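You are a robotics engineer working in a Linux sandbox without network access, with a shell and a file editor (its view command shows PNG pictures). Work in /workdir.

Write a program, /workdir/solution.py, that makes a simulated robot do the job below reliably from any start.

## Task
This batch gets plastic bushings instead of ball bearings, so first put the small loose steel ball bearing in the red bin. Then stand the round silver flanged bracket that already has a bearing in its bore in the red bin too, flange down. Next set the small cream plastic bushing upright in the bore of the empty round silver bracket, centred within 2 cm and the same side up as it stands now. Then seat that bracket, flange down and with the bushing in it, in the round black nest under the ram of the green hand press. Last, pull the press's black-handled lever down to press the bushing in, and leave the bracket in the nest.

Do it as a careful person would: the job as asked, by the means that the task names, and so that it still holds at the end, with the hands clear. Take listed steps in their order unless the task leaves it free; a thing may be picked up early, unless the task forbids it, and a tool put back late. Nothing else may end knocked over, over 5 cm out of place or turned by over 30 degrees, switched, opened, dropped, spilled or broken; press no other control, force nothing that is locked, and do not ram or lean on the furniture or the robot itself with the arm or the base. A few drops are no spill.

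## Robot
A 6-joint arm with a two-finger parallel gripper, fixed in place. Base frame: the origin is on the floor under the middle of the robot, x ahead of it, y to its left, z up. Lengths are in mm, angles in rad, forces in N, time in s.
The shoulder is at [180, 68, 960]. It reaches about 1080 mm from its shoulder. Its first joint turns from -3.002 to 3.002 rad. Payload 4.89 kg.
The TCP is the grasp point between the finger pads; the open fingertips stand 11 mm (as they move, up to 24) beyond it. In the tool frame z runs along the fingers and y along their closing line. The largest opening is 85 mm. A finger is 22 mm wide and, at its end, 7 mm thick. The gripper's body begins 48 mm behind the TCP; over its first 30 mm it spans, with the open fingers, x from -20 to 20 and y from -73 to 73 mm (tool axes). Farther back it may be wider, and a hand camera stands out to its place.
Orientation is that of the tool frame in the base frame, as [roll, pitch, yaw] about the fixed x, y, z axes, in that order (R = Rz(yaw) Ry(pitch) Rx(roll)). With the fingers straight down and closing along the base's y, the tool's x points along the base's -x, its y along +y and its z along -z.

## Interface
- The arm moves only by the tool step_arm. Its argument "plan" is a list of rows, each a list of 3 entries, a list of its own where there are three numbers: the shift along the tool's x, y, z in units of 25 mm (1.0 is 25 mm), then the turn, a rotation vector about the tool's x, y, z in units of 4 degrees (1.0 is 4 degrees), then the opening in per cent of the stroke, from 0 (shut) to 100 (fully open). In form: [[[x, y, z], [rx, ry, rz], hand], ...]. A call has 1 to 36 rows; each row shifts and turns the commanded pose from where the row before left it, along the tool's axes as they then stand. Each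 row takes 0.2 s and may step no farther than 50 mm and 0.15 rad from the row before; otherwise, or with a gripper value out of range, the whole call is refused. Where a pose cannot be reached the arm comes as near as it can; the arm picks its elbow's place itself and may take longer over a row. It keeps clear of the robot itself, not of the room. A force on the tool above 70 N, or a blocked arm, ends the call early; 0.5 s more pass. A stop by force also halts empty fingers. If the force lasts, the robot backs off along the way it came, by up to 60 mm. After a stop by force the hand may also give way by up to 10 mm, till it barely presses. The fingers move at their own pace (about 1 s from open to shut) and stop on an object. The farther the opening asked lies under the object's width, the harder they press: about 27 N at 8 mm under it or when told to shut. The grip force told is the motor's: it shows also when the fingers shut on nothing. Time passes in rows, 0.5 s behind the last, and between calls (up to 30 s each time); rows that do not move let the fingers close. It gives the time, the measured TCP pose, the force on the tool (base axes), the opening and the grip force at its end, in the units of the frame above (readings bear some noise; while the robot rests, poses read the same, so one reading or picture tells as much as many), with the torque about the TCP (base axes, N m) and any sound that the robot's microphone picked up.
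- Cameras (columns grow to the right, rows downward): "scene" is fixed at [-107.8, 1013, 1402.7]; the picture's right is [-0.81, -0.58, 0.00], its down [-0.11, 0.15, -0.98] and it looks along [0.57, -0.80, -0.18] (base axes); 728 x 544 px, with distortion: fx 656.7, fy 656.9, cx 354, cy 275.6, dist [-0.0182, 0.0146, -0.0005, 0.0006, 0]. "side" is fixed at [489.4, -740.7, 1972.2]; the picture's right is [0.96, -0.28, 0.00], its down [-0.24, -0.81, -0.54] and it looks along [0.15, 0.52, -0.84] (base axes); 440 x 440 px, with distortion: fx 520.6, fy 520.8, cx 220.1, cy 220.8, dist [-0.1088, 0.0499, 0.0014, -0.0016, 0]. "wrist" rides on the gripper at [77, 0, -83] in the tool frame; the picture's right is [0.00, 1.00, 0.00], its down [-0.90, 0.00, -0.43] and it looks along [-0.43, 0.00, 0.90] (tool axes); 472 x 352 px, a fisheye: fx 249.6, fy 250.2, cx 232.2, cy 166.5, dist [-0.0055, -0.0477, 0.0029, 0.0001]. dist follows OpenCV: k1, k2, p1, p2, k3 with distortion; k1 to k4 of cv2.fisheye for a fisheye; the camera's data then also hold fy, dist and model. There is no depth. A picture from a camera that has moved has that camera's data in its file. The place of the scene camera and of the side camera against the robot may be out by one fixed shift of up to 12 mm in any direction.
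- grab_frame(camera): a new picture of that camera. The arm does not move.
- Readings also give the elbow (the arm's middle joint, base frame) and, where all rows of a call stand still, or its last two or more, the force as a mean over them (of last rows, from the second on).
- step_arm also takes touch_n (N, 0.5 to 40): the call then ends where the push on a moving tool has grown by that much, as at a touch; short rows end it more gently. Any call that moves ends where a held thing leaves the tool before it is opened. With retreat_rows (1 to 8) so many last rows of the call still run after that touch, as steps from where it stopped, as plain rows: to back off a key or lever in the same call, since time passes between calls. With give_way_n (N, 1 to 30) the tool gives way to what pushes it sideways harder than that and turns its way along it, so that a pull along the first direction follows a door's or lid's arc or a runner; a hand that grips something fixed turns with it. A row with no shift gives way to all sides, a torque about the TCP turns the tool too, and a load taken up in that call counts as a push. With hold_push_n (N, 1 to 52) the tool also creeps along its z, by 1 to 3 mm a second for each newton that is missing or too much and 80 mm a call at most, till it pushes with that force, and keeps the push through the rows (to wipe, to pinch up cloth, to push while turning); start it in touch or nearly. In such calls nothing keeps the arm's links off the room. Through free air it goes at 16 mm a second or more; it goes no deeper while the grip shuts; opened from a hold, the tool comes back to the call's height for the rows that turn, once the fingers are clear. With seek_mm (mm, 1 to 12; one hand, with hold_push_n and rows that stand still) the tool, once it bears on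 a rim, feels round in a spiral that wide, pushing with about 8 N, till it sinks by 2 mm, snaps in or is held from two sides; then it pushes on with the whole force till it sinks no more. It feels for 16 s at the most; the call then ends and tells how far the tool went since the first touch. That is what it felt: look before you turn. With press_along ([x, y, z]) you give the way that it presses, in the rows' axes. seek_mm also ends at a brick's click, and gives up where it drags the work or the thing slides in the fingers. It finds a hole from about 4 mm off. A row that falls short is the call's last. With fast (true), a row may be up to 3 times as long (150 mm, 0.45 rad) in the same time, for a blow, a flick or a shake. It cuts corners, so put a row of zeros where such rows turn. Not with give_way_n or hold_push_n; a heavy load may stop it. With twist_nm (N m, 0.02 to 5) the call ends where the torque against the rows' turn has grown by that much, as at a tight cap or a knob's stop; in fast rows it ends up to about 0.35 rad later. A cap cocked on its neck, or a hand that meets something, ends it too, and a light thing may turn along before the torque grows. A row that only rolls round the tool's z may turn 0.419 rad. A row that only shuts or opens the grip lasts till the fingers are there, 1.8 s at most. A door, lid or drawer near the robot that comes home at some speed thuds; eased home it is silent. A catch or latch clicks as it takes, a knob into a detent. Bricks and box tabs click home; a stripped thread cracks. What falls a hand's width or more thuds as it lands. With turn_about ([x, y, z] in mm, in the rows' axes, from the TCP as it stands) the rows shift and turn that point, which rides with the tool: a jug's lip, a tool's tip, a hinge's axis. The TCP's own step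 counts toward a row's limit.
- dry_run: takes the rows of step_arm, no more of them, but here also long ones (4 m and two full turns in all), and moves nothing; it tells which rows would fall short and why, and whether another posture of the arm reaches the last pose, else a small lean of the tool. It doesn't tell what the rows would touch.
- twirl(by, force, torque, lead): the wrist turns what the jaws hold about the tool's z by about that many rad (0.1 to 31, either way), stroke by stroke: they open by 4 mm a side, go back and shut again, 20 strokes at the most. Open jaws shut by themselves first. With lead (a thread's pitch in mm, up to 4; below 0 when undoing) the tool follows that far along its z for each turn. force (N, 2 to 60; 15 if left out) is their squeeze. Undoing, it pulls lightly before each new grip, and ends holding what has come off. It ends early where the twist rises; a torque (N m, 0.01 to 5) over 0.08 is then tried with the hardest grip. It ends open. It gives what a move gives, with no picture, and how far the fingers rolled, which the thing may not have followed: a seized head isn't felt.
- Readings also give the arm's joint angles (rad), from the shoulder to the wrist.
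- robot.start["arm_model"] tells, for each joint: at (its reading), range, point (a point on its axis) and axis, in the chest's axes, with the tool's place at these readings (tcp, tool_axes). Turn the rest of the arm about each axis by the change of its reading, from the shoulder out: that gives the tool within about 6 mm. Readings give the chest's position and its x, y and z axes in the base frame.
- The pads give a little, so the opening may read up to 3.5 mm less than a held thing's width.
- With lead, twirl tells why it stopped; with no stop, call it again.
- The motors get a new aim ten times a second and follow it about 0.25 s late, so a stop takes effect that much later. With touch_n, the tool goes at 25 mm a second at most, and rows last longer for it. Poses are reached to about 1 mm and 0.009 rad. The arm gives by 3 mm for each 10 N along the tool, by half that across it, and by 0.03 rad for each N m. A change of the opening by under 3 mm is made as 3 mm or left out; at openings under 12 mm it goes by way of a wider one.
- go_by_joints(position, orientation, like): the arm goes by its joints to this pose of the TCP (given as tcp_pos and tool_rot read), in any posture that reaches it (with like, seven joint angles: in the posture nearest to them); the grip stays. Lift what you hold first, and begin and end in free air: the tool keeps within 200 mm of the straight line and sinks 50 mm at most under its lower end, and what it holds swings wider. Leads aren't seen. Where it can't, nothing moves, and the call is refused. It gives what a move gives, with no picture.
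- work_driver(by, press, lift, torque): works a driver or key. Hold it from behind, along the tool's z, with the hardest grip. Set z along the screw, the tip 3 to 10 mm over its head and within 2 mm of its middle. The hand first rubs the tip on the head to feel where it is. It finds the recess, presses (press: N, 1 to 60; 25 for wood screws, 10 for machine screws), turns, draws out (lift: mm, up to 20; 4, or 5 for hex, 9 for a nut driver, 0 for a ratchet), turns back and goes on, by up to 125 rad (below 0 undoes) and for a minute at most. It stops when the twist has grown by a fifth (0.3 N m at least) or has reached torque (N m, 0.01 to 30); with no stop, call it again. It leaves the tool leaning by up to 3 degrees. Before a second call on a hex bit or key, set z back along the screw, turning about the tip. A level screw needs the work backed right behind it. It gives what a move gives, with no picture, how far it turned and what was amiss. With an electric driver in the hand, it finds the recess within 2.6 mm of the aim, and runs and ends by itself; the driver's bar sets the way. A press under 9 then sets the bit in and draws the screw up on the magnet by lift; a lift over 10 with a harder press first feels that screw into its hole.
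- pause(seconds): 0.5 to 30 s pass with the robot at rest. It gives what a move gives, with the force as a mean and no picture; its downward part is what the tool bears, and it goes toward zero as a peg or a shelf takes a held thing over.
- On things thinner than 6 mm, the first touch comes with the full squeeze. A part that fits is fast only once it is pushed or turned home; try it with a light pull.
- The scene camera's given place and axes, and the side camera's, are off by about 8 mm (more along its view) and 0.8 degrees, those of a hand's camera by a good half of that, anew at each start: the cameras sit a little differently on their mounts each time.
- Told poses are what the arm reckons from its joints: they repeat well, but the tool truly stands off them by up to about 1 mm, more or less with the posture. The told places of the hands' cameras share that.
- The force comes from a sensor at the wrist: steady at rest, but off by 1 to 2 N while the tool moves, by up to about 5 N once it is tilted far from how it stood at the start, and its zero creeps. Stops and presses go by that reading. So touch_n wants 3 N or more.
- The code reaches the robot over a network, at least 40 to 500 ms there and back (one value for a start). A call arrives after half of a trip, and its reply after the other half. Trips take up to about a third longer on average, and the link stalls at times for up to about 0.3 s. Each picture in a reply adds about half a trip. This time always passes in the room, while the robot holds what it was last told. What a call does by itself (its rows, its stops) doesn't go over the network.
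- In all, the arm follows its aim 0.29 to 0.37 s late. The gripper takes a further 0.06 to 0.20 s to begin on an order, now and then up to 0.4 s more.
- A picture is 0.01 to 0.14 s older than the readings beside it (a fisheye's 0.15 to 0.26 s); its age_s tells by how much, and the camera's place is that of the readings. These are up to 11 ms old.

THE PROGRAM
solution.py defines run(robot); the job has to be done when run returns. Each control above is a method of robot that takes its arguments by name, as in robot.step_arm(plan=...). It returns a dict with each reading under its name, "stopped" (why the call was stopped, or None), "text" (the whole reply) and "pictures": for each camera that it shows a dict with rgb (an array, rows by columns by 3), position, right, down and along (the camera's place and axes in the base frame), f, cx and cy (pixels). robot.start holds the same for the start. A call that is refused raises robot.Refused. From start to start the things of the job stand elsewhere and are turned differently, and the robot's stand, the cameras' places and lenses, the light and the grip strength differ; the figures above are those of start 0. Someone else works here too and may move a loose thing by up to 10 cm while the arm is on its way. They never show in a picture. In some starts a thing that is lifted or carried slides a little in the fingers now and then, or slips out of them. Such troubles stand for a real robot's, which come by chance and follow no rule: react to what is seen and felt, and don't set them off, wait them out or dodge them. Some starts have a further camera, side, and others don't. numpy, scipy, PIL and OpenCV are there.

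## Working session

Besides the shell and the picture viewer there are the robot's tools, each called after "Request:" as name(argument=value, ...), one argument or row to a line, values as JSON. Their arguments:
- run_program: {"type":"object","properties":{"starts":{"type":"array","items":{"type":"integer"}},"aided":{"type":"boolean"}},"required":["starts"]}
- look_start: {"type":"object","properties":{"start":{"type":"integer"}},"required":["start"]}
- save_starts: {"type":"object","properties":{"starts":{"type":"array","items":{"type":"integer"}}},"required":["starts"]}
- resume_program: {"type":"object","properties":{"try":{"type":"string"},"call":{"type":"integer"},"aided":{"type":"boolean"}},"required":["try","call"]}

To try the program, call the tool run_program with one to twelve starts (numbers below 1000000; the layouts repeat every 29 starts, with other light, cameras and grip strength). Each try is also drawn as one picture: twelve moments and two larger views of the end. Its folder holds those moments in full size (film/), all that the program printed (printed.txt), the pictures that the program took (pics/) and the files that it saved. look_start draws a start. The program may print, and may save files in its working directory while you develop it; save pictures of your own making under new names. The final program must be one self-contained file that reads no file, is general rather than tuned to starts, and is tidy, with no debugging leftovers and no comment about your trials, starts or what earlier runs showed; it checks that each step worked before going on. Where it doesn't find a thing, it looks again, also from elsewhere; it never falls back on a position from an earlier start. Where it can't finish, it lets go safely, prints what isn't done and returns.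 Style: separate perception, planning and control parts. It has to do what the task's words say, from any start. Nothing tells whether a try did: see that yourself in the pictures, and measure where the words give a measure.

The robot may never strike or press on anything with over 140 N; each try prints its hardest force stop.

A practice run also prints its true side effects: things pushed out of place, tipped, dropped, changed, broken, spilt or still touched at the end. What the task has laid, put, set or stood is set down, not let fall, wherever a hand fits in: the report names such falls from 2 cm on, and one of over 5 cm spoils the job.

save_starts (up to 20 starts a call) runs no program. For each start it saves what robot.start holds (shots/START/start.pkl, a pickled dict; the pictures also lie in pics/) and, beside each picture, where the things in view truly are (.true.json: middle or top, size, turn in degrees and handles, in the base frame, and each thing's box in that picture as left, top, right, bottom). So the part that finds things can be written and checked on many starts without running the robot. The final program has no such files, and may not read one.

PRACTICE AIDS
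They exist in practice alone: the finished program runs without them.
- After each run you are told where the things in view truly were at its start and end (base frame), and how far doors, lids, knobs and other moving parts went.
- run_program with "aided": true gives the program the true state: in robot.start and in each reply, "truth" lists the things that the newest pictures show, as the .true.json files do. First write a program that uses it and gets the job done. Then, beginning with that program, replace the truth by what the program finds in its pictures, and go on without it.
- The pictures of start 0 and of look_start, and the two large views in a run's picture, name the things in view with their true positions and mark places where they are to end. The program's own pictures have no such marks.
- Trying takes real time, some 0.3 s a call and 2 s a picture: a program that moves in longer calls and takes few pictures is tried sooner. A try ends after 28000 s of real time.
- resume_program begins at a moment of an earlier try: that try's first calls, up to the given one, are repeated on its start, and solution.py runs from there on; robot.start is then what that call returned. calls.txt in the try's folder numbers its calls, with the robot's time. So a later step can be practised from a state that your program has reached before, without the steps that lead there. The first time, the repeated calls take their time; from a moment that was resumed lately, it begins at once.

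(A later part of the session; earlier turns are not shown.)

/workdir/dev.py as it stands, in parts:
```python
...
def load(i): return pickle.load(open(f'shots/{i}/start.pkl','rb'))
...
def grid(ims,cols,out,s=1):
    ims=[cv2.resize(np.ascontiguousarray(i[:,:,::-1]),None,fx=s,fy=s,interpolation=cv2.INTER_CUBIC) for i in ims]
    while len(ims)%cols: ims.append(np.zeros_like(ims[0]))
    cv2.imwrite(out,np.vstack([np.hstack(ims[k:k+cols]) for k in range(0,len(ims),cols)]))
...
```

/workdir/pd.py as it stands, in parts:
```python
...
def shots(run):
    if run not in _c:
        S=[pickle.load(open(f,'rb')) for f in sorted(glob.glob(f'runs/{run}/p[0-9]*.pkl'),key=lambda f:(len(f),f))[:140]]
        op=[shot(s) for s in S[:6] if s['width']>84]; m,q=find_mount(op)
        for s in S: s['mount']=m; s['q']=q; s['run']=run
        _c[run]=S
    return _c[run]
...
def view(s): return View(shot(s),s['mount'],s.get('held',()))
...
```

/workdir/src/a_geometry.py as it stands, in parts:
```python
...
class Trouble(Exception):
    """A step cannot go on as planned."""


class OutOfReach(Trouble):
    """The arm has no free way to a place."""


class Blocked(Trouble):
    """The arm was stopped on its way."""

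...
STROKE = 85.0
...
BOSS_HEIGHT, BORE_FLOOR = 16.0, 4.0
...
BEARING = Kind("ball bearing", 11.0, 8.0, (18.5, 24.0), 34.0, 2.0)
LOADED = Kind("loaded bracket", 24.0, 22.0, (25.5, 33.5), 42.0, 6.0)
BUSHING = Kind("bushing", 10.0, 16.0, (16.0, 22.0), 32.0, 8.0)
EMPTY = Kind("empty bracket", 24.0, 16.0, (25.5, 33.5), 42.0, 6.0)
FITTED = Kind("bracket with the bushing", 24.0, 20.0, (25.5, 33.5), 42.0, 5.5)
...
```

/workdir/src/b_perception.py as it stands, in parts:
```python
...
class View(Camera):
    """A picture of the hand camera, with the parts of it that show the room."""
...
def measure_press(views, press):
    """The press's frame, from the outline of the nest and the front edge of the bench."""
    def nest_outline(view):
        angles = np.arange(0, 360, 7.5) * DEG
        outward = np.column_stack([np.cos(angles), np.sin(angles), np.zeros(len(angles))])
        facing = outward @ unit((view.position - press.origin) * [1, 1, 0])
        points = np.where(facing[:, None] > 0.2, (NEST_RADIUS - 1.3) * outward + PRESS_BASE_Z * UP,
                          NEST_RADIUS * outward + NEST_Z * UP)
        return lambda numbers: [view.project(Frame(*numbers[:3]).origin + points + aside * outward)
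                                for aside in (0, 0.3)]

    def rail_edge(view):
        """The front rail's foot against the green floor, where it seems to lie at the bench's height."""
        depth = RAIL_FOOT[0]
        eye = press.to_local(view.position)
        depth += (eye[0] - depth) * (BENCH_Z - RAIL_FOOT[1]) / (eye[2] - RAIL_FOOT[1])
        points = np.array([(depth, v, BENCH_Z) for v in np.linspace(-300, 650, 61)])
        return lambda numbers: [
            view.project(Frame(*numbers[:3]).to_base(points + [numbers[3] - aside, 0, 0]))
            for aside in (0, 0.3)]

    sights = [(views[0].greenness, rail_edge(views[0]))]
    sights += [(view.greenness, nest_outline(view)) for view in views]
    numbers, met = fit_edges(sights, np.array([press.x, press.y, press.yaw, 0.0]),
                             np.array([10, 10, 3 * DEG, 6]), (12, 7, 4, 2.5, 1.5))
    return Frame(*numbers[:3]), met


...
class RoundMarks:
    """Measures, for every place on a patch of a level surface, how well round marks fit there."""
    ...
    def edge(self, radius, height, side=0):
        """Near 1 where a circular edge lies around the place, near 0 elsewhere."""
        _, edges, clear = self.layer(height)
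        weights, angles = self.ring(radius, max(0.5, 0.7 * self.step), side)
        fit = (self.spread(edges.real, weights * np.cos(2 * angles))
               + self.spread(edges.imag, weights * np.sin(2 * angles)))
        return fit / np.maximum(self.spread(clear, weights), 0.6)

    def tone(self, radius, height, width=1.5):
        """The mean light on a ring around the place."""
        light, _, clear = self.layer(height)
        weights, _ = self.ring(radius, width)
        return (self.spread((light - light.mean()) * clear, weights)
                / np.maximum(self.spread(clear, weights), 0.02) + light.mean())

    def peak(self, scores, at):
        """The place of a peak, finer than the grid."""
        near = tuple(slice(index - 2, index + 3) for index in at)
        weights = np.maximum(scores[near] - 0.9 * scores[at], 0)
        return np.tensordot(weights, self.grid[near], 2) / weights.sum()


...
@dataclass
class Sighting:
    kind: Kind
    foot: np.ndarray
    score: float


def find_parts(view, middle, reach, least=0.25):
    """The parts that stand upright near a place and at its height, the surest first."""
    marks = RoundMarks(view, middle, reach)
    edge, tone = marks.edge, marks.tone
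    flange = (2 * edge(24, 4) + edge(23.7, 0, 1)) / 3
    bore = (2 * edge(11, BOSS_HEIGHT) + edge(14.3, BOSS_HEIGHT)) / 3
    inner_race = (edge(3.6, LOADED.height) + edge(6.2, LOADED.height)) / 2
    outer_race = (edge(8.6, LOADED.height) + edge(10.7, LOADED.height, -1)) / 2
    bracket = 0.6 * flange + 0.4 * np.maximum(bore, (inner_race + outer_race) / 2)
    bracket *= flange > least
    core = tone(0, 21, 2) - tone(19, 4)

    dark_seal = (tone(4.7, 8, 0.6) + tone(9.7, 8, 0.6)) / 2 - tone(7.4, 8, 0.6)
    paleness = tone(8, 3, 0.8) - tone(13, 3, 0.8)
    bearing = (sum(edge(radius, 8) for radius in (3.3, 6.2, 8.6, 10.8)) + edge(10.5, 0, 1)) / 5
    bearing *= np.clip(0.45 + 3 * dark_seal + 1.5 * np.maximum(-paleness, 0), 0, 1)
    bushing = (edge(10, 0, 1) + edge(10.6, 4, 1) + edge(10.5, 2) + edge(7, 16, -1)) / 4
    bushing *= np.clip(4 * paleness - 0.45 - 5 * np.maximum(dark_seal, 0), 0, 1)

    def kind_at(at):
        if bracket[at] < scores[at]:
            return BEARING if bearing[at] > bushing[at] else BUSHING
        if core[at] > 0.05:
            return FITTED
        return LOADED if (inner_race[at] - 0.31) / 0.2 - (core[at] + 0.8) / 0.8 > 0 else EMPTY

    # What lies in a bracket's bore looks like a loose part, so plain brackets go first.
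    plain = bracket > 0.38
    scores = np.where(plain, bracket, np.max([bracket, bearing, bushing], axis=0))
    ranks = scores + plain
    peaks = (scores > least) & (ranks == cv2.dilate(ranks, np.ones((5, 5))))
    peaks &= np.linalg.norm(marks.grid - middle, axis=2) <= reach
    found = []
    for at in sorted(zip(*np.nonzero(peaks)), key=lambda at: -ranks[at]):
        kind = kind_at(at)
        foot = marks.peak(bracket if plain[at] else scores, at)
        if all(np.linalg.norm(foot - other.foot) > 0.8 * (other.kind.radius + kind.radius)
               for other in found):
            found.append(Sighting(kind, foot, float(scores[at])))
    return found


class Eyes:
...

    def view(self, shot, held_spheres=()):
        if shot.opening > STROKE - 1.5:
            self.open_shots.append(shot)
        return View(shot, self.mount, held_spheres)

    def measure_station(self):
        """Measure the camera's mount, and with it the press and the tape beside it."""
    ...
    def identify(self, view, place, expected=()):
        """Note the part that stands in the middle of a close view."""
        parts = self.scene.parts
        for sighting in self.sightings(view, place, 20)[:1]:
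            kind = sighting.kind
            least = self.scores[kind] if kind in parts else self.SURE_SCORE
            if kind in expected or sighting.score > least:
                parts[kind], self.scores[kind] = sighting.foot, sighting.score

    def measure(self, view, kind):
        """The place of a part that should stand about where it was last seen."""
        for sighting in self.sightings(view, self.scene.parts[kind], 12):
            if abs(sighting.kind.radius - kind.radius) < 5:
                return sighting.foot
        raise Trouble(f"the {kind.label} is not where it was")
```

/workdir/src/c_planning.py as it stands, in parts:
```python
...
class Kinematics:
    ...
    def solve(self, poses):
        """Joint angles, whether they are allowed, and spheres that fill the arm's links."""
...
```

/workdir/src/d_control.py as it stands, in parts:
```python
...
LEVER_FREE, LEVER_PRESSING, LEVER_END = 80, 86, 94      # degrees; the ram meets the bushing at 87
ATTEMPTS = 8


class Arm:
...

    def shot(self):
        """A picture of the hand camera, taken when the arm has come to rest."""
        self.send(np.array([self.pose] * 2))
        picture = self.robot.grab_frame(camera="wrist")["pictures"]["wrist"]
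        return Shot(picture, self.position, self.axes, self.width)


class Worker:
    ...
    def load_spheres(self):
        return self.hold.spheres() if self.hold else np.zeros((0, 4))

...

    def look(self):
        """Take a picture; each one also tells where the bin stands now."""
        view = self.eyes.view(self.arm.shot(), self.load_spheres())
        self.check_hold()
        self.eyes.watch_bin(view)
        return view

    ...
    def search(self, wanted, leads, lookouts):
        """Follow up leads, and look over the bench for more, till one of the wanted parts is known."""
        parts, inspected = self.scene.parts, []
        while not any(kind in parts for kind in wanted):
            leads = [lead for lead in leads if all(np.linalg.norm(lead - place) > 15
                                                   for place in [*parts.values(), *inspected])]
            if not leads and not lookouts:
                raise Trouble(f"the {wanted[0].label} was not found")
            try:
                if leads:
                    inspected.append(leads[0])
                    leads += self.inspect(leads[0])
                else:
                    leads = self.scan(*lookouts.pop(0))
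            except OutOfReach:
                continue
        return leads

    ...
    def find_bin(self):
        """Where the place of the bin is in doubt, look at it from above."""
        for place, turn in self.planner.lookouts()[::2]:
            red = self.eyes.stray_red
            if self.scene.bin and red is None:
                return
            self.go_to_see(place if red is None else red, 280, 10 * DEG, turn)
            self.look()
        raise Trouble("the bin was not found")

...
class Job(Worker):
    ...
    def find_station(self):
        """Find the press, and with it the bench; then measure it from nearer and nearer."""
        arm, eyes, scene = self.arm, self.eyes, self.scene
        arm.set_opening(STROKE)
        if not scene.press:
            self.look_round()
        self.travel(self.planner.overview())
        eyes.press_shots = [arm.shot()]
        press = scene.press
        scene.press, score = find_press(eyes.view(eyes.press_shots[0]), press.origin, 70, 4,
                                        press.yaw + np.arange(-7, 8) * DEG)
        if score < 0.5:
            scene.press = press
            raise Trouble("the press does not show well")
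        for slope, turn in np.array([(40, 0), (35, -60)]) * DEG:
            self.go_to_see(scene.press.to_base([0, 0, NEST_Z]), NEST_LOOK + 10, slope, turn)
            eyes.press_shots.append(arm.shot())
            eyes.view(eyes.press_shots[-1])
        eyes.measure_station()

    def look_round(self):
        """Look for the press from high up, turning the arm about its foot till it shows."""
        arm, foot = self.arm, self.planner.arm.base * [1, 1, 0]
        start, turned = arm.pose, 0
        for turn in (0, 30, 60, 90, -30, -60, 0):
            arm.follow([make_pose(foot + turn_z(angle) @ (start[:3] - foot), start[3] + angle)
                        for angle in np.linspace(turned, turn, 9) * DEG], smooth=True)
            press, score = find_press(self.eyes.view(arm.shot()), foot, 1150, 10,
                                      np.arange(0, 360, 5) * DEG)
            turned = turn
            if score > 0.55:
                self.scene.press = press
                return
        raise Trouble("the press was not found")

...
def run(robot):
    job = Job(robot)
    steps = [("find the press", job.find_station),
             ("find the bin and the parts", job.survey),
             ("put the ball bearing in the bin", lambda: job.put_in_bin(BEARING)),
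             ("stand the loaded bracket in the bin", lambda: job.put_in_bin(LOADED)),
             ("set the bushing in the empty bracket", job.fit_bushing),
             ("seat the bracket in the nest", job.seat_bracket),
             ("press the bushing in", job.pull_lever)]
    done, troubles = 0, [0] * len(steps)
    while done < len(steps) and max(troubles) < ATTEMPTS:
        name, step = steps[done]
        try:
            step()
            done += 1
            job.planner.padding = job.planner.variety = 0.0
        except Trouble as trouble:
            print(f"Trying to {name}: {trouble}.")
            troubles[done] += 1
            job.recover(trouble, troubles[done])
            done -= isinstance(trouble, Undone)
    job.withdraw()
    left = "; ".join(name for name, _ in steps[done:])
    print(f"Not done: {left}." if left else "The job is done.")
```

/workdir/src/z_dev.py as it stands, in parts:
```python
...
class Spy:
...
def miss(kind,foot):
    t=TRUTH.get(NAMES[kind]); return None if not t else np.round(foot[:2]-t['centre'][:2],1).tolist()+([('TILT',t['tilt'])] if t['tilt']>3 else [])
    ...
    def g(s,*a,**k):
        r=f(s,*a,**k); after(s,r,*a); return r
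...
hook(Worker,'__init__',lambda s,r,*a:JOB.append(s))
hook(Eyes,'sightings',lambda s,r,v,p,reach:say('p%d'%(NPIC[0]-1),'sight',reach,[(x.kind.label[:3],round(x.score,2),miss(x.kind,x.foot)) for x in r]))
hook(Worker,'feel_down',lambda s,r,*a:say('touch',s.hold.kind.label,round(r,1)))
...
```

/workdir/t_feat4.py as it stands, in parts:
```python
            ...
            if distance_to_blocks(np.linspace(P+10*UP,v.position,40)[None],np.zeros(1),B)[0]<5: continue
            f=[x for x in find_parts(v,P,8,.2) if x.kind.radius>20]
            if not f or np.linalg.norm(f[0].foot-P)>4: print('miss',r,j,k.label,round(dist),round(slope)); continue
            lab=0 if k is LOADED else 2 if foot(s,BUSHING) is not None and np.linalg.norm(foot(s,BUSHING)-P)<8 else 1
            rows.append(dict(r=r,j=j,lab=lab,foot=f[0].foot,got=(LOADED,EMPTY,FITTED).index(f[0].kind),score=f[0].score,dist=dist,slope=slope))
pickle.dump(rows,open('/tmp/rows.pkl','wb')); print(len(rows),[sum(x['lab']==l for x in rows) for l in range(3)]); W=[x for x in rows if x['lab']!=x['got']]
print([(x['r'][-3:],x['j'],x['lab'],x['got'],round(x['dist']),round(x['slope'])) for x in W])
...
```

```bash
cd /workdir; cat > t_feat5.py <<'E'
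from pd import *
rows=pickle.load(open('/tmp/rows.pkl','rb'))
F=[]
for x in rows:
    s=shots(x['r'])[x['j']]; v=view(s); m=RoundMarks(v,x['foot'],2); c=tuple(np.array(m.grid.shape[:2])//2)
    f={}
    for r,h,sd in [(3.6,22,0),(6.2,22,0),(8.6,22,0),(10.7,22,-1),(10.7,22,1),(11,16,0),(11,16,-1),(11,16,1),(14.3,16,0),(14.3,16,-1),(11,4,-1),(7,20,0),(10,20,0)]:
        f['e%g_%g_%d'%(r,h,sd)]=m.edge(r,h,sd)[c]
    for r,h,w in [(0,21,2),(0,22,1.2),(4.8,22,.6),(7.4,22,.6),(9.7,22,.6),(7,20,2),(8,18,1.2),(12.7,16,.7),(19,4,1.5),(28,0,1.5)]:
        f['t%g_%g'%(r,h)]=m.tone(r,h,w)[c]
    F.append(f); x['f']=f
pickle.dump(rows,open('/tmp/rows_f.pkl','wb'))
E
time python t_feat4.py; time python t_feat5.py
```

```text
124 [65, 41, 18]
[('rt6', 18, 0, 1, 206, 25), ('rt6', 23, 0, 1, 221, 25), ('rt6', 39, 0, 1, 211, 19), ('rt6', 45, 0, 1, 277, 26), ('rt6', 54, 0, 1, 211, 24), ('rt6', 69, 0, 1, 232, 32), ('rt6', 110, 0, 1, 209, 19), ('rt6', 111, 0, 1, 218, 25), ('rt6', 114, 0, 1, 185, 25)]
real	0m48.234s
user	0m46.539s
sys	0m2.176s

real	0m38.408s
user	0m37.175s
sys	0m1.789s
```

```bash
cd /workdir; cat > t_feat6.py <<'E'
import pickle,numpy as np,itertools
np.set_printoptions(suppress=True,precision=2,linewidth=170)
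rows=pickle.load(open('/tmp/rows_f.pkl','rb'))
lab=np.array([x['lab'] for x in rows]); names=list(rows[0]['f']); X=np.array([[x['f'][n] for n in names] for x in rows])
T=[n for n in names if n[0]=='t']; E=[n for n in names if n[0]=='e']
feats={n:X[:,names.index(n)] for n in E}
for a,b in itertools.combinations(T,2): feats[a+'-'+b]=X[:,names.index(a)]-X[:,names.index(b)]
def sep(f,a,b):
    A,B=f[lab==a],f[lab==b]
    if A.mean()>B.mean(): A,B=B,A
    return (B.min()-A.max())/(B.mean()-A.mean())
for a,b in((0,1),(1,2)):
    print(a,b)
    for n in sorted(feats,key=lambda n:-sep(feats[n],a,b))[:12]:
        f=feats[n]; print('  %-22s %.2f'%(n,sep(f,a,b)),[np.percentile(f[lab==l],[0,50,100]) for l in (a,b)])
    best=[]
    m=(lab==a)|(lab==b)
    for n1,n2 in itertools.combinations(feats,2):
        Z=np.c_[feats[n1],feats[n2]]; Sw=np.cov(Z[lab==a].T)+np.cov(Z[lab==b].T)+1e-6*np.eye(2); w=np.linalg.solve(Sw,Z[lab==a].mean(0)-Z[lab==b].mean(0))
        best.append((sep(Z@w,a,b),n1,n2,w/np.abs(w).max()))
    for x in sorted(best,key=lambda x:-x[0])[:12]: print('  ',x)
E
python t_feat6.py
```

```text
0 1
  t0_22-t19_4            -0.17 [array([-2.31, -1.26, -0.65]), array([-0.79, -0.47, -0.09])]
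  t7.4_22-t8_18          -0.40 [array([-0.46, -0.16,  0.08]), array([-0.03,  0.1 ,  0.33])]
  e3.6_22_0              -0.49 [array([0.08, 0.61, 0.91]), array([-0.19,  0.06,  0.33])]
  t0_22-t4.8_22          -0.55 [array([-1.89, -0.75,  0.05]), array([-0.35, -0.03,  0.21])]
  t7.4_22-t7_20          -0.58 [array([-0.42, -0.17,  0.06]), array([-0.07,  0.05,  0.18])]
  t0_21-t0_22            -0.61 [array([-0.03,  0.17,  0.63]), array([-0.14, -0.01,  0.09])]
  t4.8_22-t7.4_22        -0.63 [array([-0.15,  0.28,  0.83]), array([-0.36, -0.1 ,  0.1 ])]
  e11_16_0               -0.66 [array([0.14, 0.47, 0.66]), array([0.51, 0.68, 0.85])]
  t0_22-t28_0            -0.71 [array([-2.14, -0.8 , -0.16]), array([-0.69, -0.12,  0.4 ])]
  t0_22-t8_18            -0.74 [array([-1.84, -0.56,  0.12]), array([-0.31, -0.01,  0.12])]
  t0_21-t19_4            -0.74 [array([-1.76, -1.11, -0.3 ]), array([-0.78, -0.49, -0.08])]
  e8.6_22_0              -0.78 [array([0.21, 0.51, 0.82]), array([-0.07,  0.19,  0.46])]
   (np.float64(0.19699383473634238), 'e11_16_0', 't0_22-t19_4', array([-1.  , -0.52]))
   (np.float64(0.19394981858376054), 't0_22-t19_4', 't4.8_22-t7_20', array([-0.71,  1.  ]))
   (np.float64(0.1658461995630813), 't0_22-t19_4', 't4.8_22-t7.4_22', array([-1.  ,  0.93]))
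   (np.float64(0.1491942322624048), 't0_22-t28_0', 't7.4_22-t7_20', array([-0.29, -1.  ]))
   (np.float64(0.13655571265458102), 't0_22-t19_4', 't4.8_22-t9.7_22', array([-1.  ,  0.98]))
   (np.float64(0.13320199344207498), 't0_22-t19_4', 't4.8_22-t8_18', array([-0.89,  1.  ]))
   (np.float64(0.10115312529700284), 't0_21-t12.7_16', 't0_22-t19_4', array([ 0.46, -1.  ]))
   (np.float64(0.095191346044818), 't0_22-t4.8_22', 't9.7_22-t19_4', array([-0.91, -1.  ]))
   (np.float64(0.09389584272485392), 't0_22-t19_4', 't4.8_22-t12.7_16', array([-1.  ,  0.33]))
   (np.float64(0.08747851084999635), 'e11_16_0', 't0_21-t19_4', array([-1.  , -0.48]))
   (np.float64(0.08675197099099101), 'e11_16_-1', 't0_22-t19_4', array([-1.  , -0.75]))
   (np.float64(0.08665749352368732), 't0_22-t28_0', 't7.4_22-t8_18', array([-0.36, -1.  ]))
1 2
  t0_22-t9.7_22          0.58 [array([-0.62, -0.16,  0.02]), array([0.56, 0.72, 0.87])]
  t0_21-t9.7_22          0.58 [array([-0.67, -0.19,  0.01]), array([0.55, 0.71, 0.87])]
  t0_21-t12.7_16         0.57 [array([-1.18, -0.57, -0.26]), array([0.39, 0.58, 0.83])]
  t0_22-t12.7_16         0.57 [array([-1.13, -0.56, -0.25]), array([0.4 , 0.59, 0.84])]
  t4.8_22-t12.7_16       0.48 [array([-0.89, -0.51, -0.29]), array([0.17, 0.42, 0.76])]
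  t4.8_22-t9.7_22        0.48 [array([-0.54, -0.16,  0.03]), array([0.39, 0.55, 0.8 ])]
  t0_21-t19_4            0.47 [array([-0.78, -0.49, -0.08]), array([0.36, 0.46, 0.64])]
  t0_22-t19_4            0.46 [array([-0.79, -0.47, -0.09]), array([0.35, 0.47, 0.65])]
  t0_22-t8_18            0.45 [array([-0.31, -0.01,  0.12]), array([0.38, 0.51, 0.74])]
  t0_21-t8_18            0.42 [array([-0.29, -0.03,  0.13]), array([0.37, 0.51, 0.73])]
  t0_22-t7_20            0.42 [array([-0.37, -0.06,  0.08]), array([0.31, 0.44, 0.58])]
  t0_21-t7_20            0.40 [array([-0.39, -0.08,  0.08]), array([0.3 , 0.43, 0.57])]
   (np.float64(0.6982680905016093), 't0_21-t19_4', 't7.4_22-t9.7_22', array([-0.97, -1.  ]))
   (np.float64(0.6883648578794551), 't0_22-t9.7_22', 't7.4_22-t19_4', array([-1.  , -0.72]))
   (np.float64(0.6863158107934221), 't0_21-t8_18', 't7.4_22-t12.7_16', array([-0.99, -1.  ]))
   (np.float64(0.685653772489289), 't0_21-t9.7_22', 't7.4_22-t19_4', array([-1.  , -0.75]))
   (np.float64(0.6774396166298599), 't0_21-t12.7_16', 't7_20-t8_18', array([-0.46, -1.  ]))
   (np.float64(0.6746730994934033), 't0_21-t12.7_16', 't7.4_22-t8_18', array([-0.93, -1.  ]))
   (np.float64(0.6720441773732776), 't0_22-t19_4', 't7.4_22-t9.7_22', array([-0.92, -1.  ]))
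   (np.float64(0.6713534479647714), 't0_22-t12.7_16', 't7_20-t8_18', array([-0.52, -1.  ]))
   (np.float64(0.6516727036714094), 't0_22-t12.7_16', 't7.4_22-t8_18', array([-1.  , -0.93]))
   (np.float64(0.6475289065474141), 't0_21-t7_20', 't7.4_22-t12.7_16', array([-1.  , -0.92]))
   (np.float64(0.6416084008802652), 't0_22-t7_20', 't7.4_22-t12.7_16', array([-1.  , -0.99]))
   (np.float64(0.6388764040877313), 'e10.7_22_-1', 't0_21-t12.7_16', array([ 0.38, -1.  ]))
```

```bash
cd /workdir; cat > t_feat7.py <<'E'
import pickle,numpy as np,itertools
from scipy.optimize import minimize
np.set_printoptions(suppress=True,precision=2,linewidth=170)
rows=pickle.load(open('/tmp/rows_f.pkl','rb'))
lab=np.array([x['lab'] for x in rows]); g=lambda n:np.array([x['f'][n] for x in rows]); runs=np.array([x['r'] for x in rows])
feats=dict(core=np.maximum(g('t0_22')-g('t19_4'),-1.3),race=np.minimum(g('t4.8_22')-g('t7.4_22'),.4),e36=g('e3.6_22_0'),e11=g('e11_16_0'),e86=g('e8.6_22_0'),seal=g('t7.4_22')-g('t8_18'))
def fit(X,y,lam=.02):
    s=X.std(0); mu=X.mean(0); Z=(X-mu)/s
    r=minimize(lambda w:np.mean(np.maximum(1-y*(Z@w[1:]+w[0]),0)**2)+lam*w[1:]@w[1:],np.zeros(X.shape[1]+1)).x
    return r[1:]/s, r[0]-(r[1:]/s)@mu
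m=lab<2; y=np.where(lab==0,1,-1)
for k in (2,3,4):
  for c in itertools.combinations(feats,k):
    if 'core' not in c: continue
    X=np.array([feats[n] for n in c]).T; out=np.zeros(len(X))
    for r in set(runs):
        w,b=fit(X[m&(runs!=r)],y[m&(runs!=r)]); out[runs==r]=X[runs==r]@w+b
    w,b=fit(X[m],y[m]); f=X@w+b
    print(c,w,round(b,2),'cv',np.percentile(out[lab==0],[0,5,50]),np.percentile(out[lab==1],[100,95,50]),'all',f[lab==0].min().round(2),f[lab==1].max().round(2))
f=g('t0_22')-g('t9.7_22'); print([np.percentile(f[lab==l],[0,50,100]) for l in range(3)])
f=g('t0_22')-g('t12.7_16'); print([np.percentile(f[lab==l],[0,50,100]) for l in range(3)])
E
python t_feat7.py
```

```text
('core', 'race') [-2.95  3.4 ] -2.29 cv [0.23 0.35 2.18] [-0.27 -0.55 -1.17] all 0.48 -0.31
('core', 'e36') [-3.07  2.44] -2.98 cv [-0.17  0.27  2.2 ] [-0.03 -0.64 -1.38] all 0.27 -0.01
('core', 'e11') [-2.83 -4.38] 0.25 cv [0.16 0.53 1.6 ] [-0.43 -0.53 -1.32] all 0.31 -0.38
('core', 'e86') [-3.41  2.63] -3.5 cv [-0.14  0.1   2.15] [-0.09 -0.26 -1.29] all -0.08 -0.14
('core', 'seal') [-2.79 -4.61] -2.09 cv [-0.35  0.36  2.14] [-0.13 -0.49 -1.12] all -0.28 -0.17
('core', 'race', 'e36') [-2.78  2.51  1.29] -2.41 cv [-0.17  0.12  2.32] [-0.33 -0.44 -1.19] all 0.46 -0.33
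('core', 'race', 'e11') [-2.74  2.   -3.03] -0.41 cv [0.11 0.38 2.04] [-0.43 -0.65 -1.34] all 0.41 -0.47
('core', 'race', 'e86') [-2.97  3.32  0.17] -2.35 cv [0.15 0.32 2.2 ] [-0.27 -0.51 -1.25] all 0.49 -0.31
('core', 'race', 'seal') [-2.88  2.85 -1.94] -2.18 cv [0.19 0.32 2.34] [-0.25 -0.54 -1.26] all 0.4 -0.29
('core', 'e36', 'e11') [-2.68  0.99 -3.45] -0.36 cv [-0.19  0.3   1.78] [-0.37 -0.54 -1.32] all 0.22 -0.28
('core', 'e36', 'e86') [-2.95  2.05  1.83] -3.31 cv [-0.27  0.13  2.46] [-0.34 -0.44 -1.43] all 0.3 -0.22
('core', 'e36', 'seal') [-2.58  1.83 -3.57] -2.3 cv [-0.18  0.12  2.27] [-0.28 -0.42 -1.25] all 0.48 -0.27
('core', 'e11', 'e86') [-2.65 -3.9   1.42] -0.27 cv [-0.1   0.23  1.8 ] [-0.43 -0.63 -1.26] all 0.3 -0.46
('core', 'e11', 'seal') [-2.62 -3.66 -2.36] 0.08 cv [0.14 0.44 1.89] [-0.44 -0.56 -1.34] all 0.43 -0.49
('core', 'e86', 'seal') [-2.88  1.25 -3.8 ] -2.55 cv [-0.19  0.22  2.25] [-0.09 -0.44 -1.27] all -0.05 -0.14
('core', 'race', 'e36', 'e11') [-2.62  1.78  0.67 -2.73] -0.62 cv [-0.24  0.22  2.15] [-0.48 -0.56 -1.38] all 0.33 -0.47
('core', 'race', 'e36', 'e86') [-2.8   2.28  1.32  0.5 ] -2.58 cv [-0.18  0.09  2.39] [-0.38 -0.41 -1.28] all 0.45 -0.36
('core', 'race', 'e36', 'seal') [-2.65  1.84  1.34 -2.18] -2.26 cv [-0.13  0.09  2.54] [-0.38 -0.41 -1.24] all 0.53 -0.42
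('core', 'race', 'e11', 'e86') [-2.67  1.64 -3.18  0.74] -0.47 cv [-0.05  0.24  2.14] [-0.41 -0.64 -1.37] all 0.39 -0.45
('core', 'race', 'e11', 'seal') [-2.68  1.7  -2.98 -1.62] -0.32 cv [0.11 0.38 2.26] [-0.41 -0.64 -1.36] all 0.49 -0.45
('core', 'race', 'e86', 'seal') [-2.88  2.84  0.04 -1.94] -2.19 cv [0.12 0.28 2.35] [-0.25 -0.55 -1.31] all 0.4 -0.29
('core', 'e36', 'e11', 'e86') [-2.6   0.85 -3.11  1.33] -0.83 cv [-0.3   0.17  2.07] [-0.49 -0.66 -1.31] all 0.24 -0.4
('core', 'e36', 'e11', 'seal') [-2.46  0.96 -2.92 -2.44] -0.4 cv [-0.22  0.18  2.16] [-0.5  -0.54 -1.4 ] all 0.35 -0.43
('core', 'e36', 'e86', 'seal') [-2.61  1.75  0.99 -3.06] -2.6 cv [-0.2   0.07  2.57] [-0.36 -0.4  -1.32] all 0.47 -0.34
('core', 'e11', 'e86', 'seal') [-2.52 -3.62  1.11 -1.97] -0.17 cv [-0.08  0.24  2.08] [-0.4  -0.58 -1.36] all 0.4 -0.44
[array([-2.01, -0.83, -0.09]), array([-0.62, -0.16,  0.02]), array([0.56, 0.72, 0.87])]
[array([-2.25, -1.13, -0.6 ]), array([-1.13, -0.56, -0.25]), array([0.4 , 0.59, 0.84])]
```

```bash
cd /workdir; python - <<'E'
import re
def sub(f,a,b):
    s=open(f).read(); assert s.count(a)==1,(f,a,s.count(a)); open(f,'w').write(s.replace(a,b))
A,B,C,D='src/a_geometry.py','src/b_perception.py','src/c_planning.py','src/d_control.py'
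sub(A,'''    """A step cannot go on as planned."""

''','''    """A step cannot go on as planned."""
    attempts_used = 1


class NotFound(Trouble):
    """A thing has been looked for everywhere."""
    attempts_used = 4

''')
sub(B,'''class Sighting:
    kind: Kind
    foot: np.ndarray
    score: float
''','''class Sighting:
    """A part in a picture, and how much it looks like each kind of its size."""
    foot: np.ndarray
    score: float
    evidence: dict

    def kind(self, expected=()):
        return max(self.evidence, key=lambda kind: self.evidence[kind] + (kind in expected))
''')
sub(B,'''    core = tone(0, 21, 2) - tone(19, 4)

''','''    core = tone(0, LOADED.height, 1.2)
    dark_core = np.minimum(tone(19, 4) - core, 1.3)
    bright_race = np.minimum(tone(4.8, LOADED.height, 0.6) - tone(7.4, LOADED.height, 0.6), 0.4)
    loaded = 2.7 * dark_core + 2 * bright_race - 3 * edge(11, BOSS_HEIGHT) - 0.4
    fitted = 4 * (core - tone(9.7, LOADED.height, 0.6) - 0.29)

''')
sub(B,'''    def kind_at(at):
        if bracket[at] < scores[at]:
            return BEARING if bearing[at] > bushing[at] else BUSHING
        if core[at] > 0.05:
            return FITTED
        return LOADED if (inner_race[at] - 0.31) / 0.2 - (core[at] + 0.8) / 0.8 > 0 else EMPTY
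''','''    def evidence_at(at):
        if bracket[at] < scores[at]:
            return {BEARING: 4 * bearing[at], BUSHING: 4 * bushing[at]}
        return {EMPTY: 0.0, LOADED: loaded[at], FITTED: fitted[at]}
''')
sub(B,'''        kind = kind_at(at)
        foot = marks.peak(bracket if plain[at] else scores, at)
        if all(np.linalg.norm(foot - other.foot) > 0.8 * (other.kind.radius + kind.radius)
               for other in found):
            found.append(Sighting(kind, foot, float(scores[at])))
''','''        foot = marks.peak(bracket if plain[at] else scores, at)
        new = Sighting(foot, float(scores[at]), evidence_at(at))
        if all(np.linalg.norm(foot - other.foot) > 0.8 * (other.kind().radius + new.kind().radius)
               for other in found):
            found.append(new)
''')
sub(B,"            kind = sighting.kind\n","            kind = sighting.kind(expected)\n")
sub(B,"            if abs(sighting.kind.radius - kind.radius) < 5:\n","            if kind in sighting.evidence:\n")
sub(B,"from the outline of the nest and the front edge of the bench.","from the outline of the nest and the edge of the bench's front rail.")
sub(B,'''    def view(self, shot, held_spheres=()):
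        if shot.opening > STROKE - 1.5:
            self.open_shots.append(shot)
        return View(shot, self.mount, held_spheres)

''','''    def keep(self, shot):
        """Pictures that show the fingers fully open tell how the camera sits."""
        if shot.opening > STROKE - 1.5:
            self.open_shots.append(shot)
        return shot

    def view(self, shot, held_spheres=()):
        return View(shot, self.mount, held_spheres)

''')
sub(D,'''    def look(self):
        """Take a picture; each one also tells where the bin stands now."""
        view = self.eyes.view(self.arm.shot(), self.load_spheres())
''','''    def shot(self):
        return self.eyes.keep(self.arm.shot())

    def look(self):
        """Take a picture; each one also tells where the bin stands now."""
        view = self.eyes.view(self.shot(), self.load_spheres())
''')
sub(D,"eyes.press_shots = [arm.shot()]","eyes.press_shots = [self.shot()]")
sub(D,'''            eyes.press_shots.append(arm.shot())
            eyes.view(eyes.press_shots[-1])
''','''            eyes.press_shots.append(self.shot())
''')
sub(D,"self.eyes.view(arm.shot()), foot","self.eyes.view(self.shot()), foot")
sub(D,'''raise Trouble("the press was not found")''','''raise NotFound("the press was not found")''')
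sub(D,'''raise Trouble("the bin was not found")''','''raise NotFound("the bin was not found")''')
sub(D,'''            if not leads and not lookouts:
                raise Trouble(f"the {wanted[0].label} was not found")''','''            if not leads and not lookouts or len(inspected) > MOST_LEADS:
                raise NotFound(f"the {wanted[0].label} was not found")''')
sub(D,"ATTEMPTS = 8\n","ATTEMPTS, MOST_LEADS = 8, 20\n")
sub(D,"troubles[done] += 1\n","troubles[done] += trouble.attempts_used\n")
Z='src/z_dev.py'
sub(Z,"[(x.kind.label[:3],round(x.score,2),miss(x.kind,x.foot)) for x in r]","[(x.kind().label[:3],round(x.score,2),miss(x.kind(),x.foot),np.round(list(x.evidence.values()),1).tolist()[-2:] if reach<30 else '') for x in r]")
E
sed -i 's/x.kind.radius/x.kind().radius/; s/index(f\[0\].kind)/index(f[0].kind())/' t_feat4.py
./build.sh dev; python t_feat4.py
```

```text
1727 solution.py
124 [65, 41, 18]
[]
```

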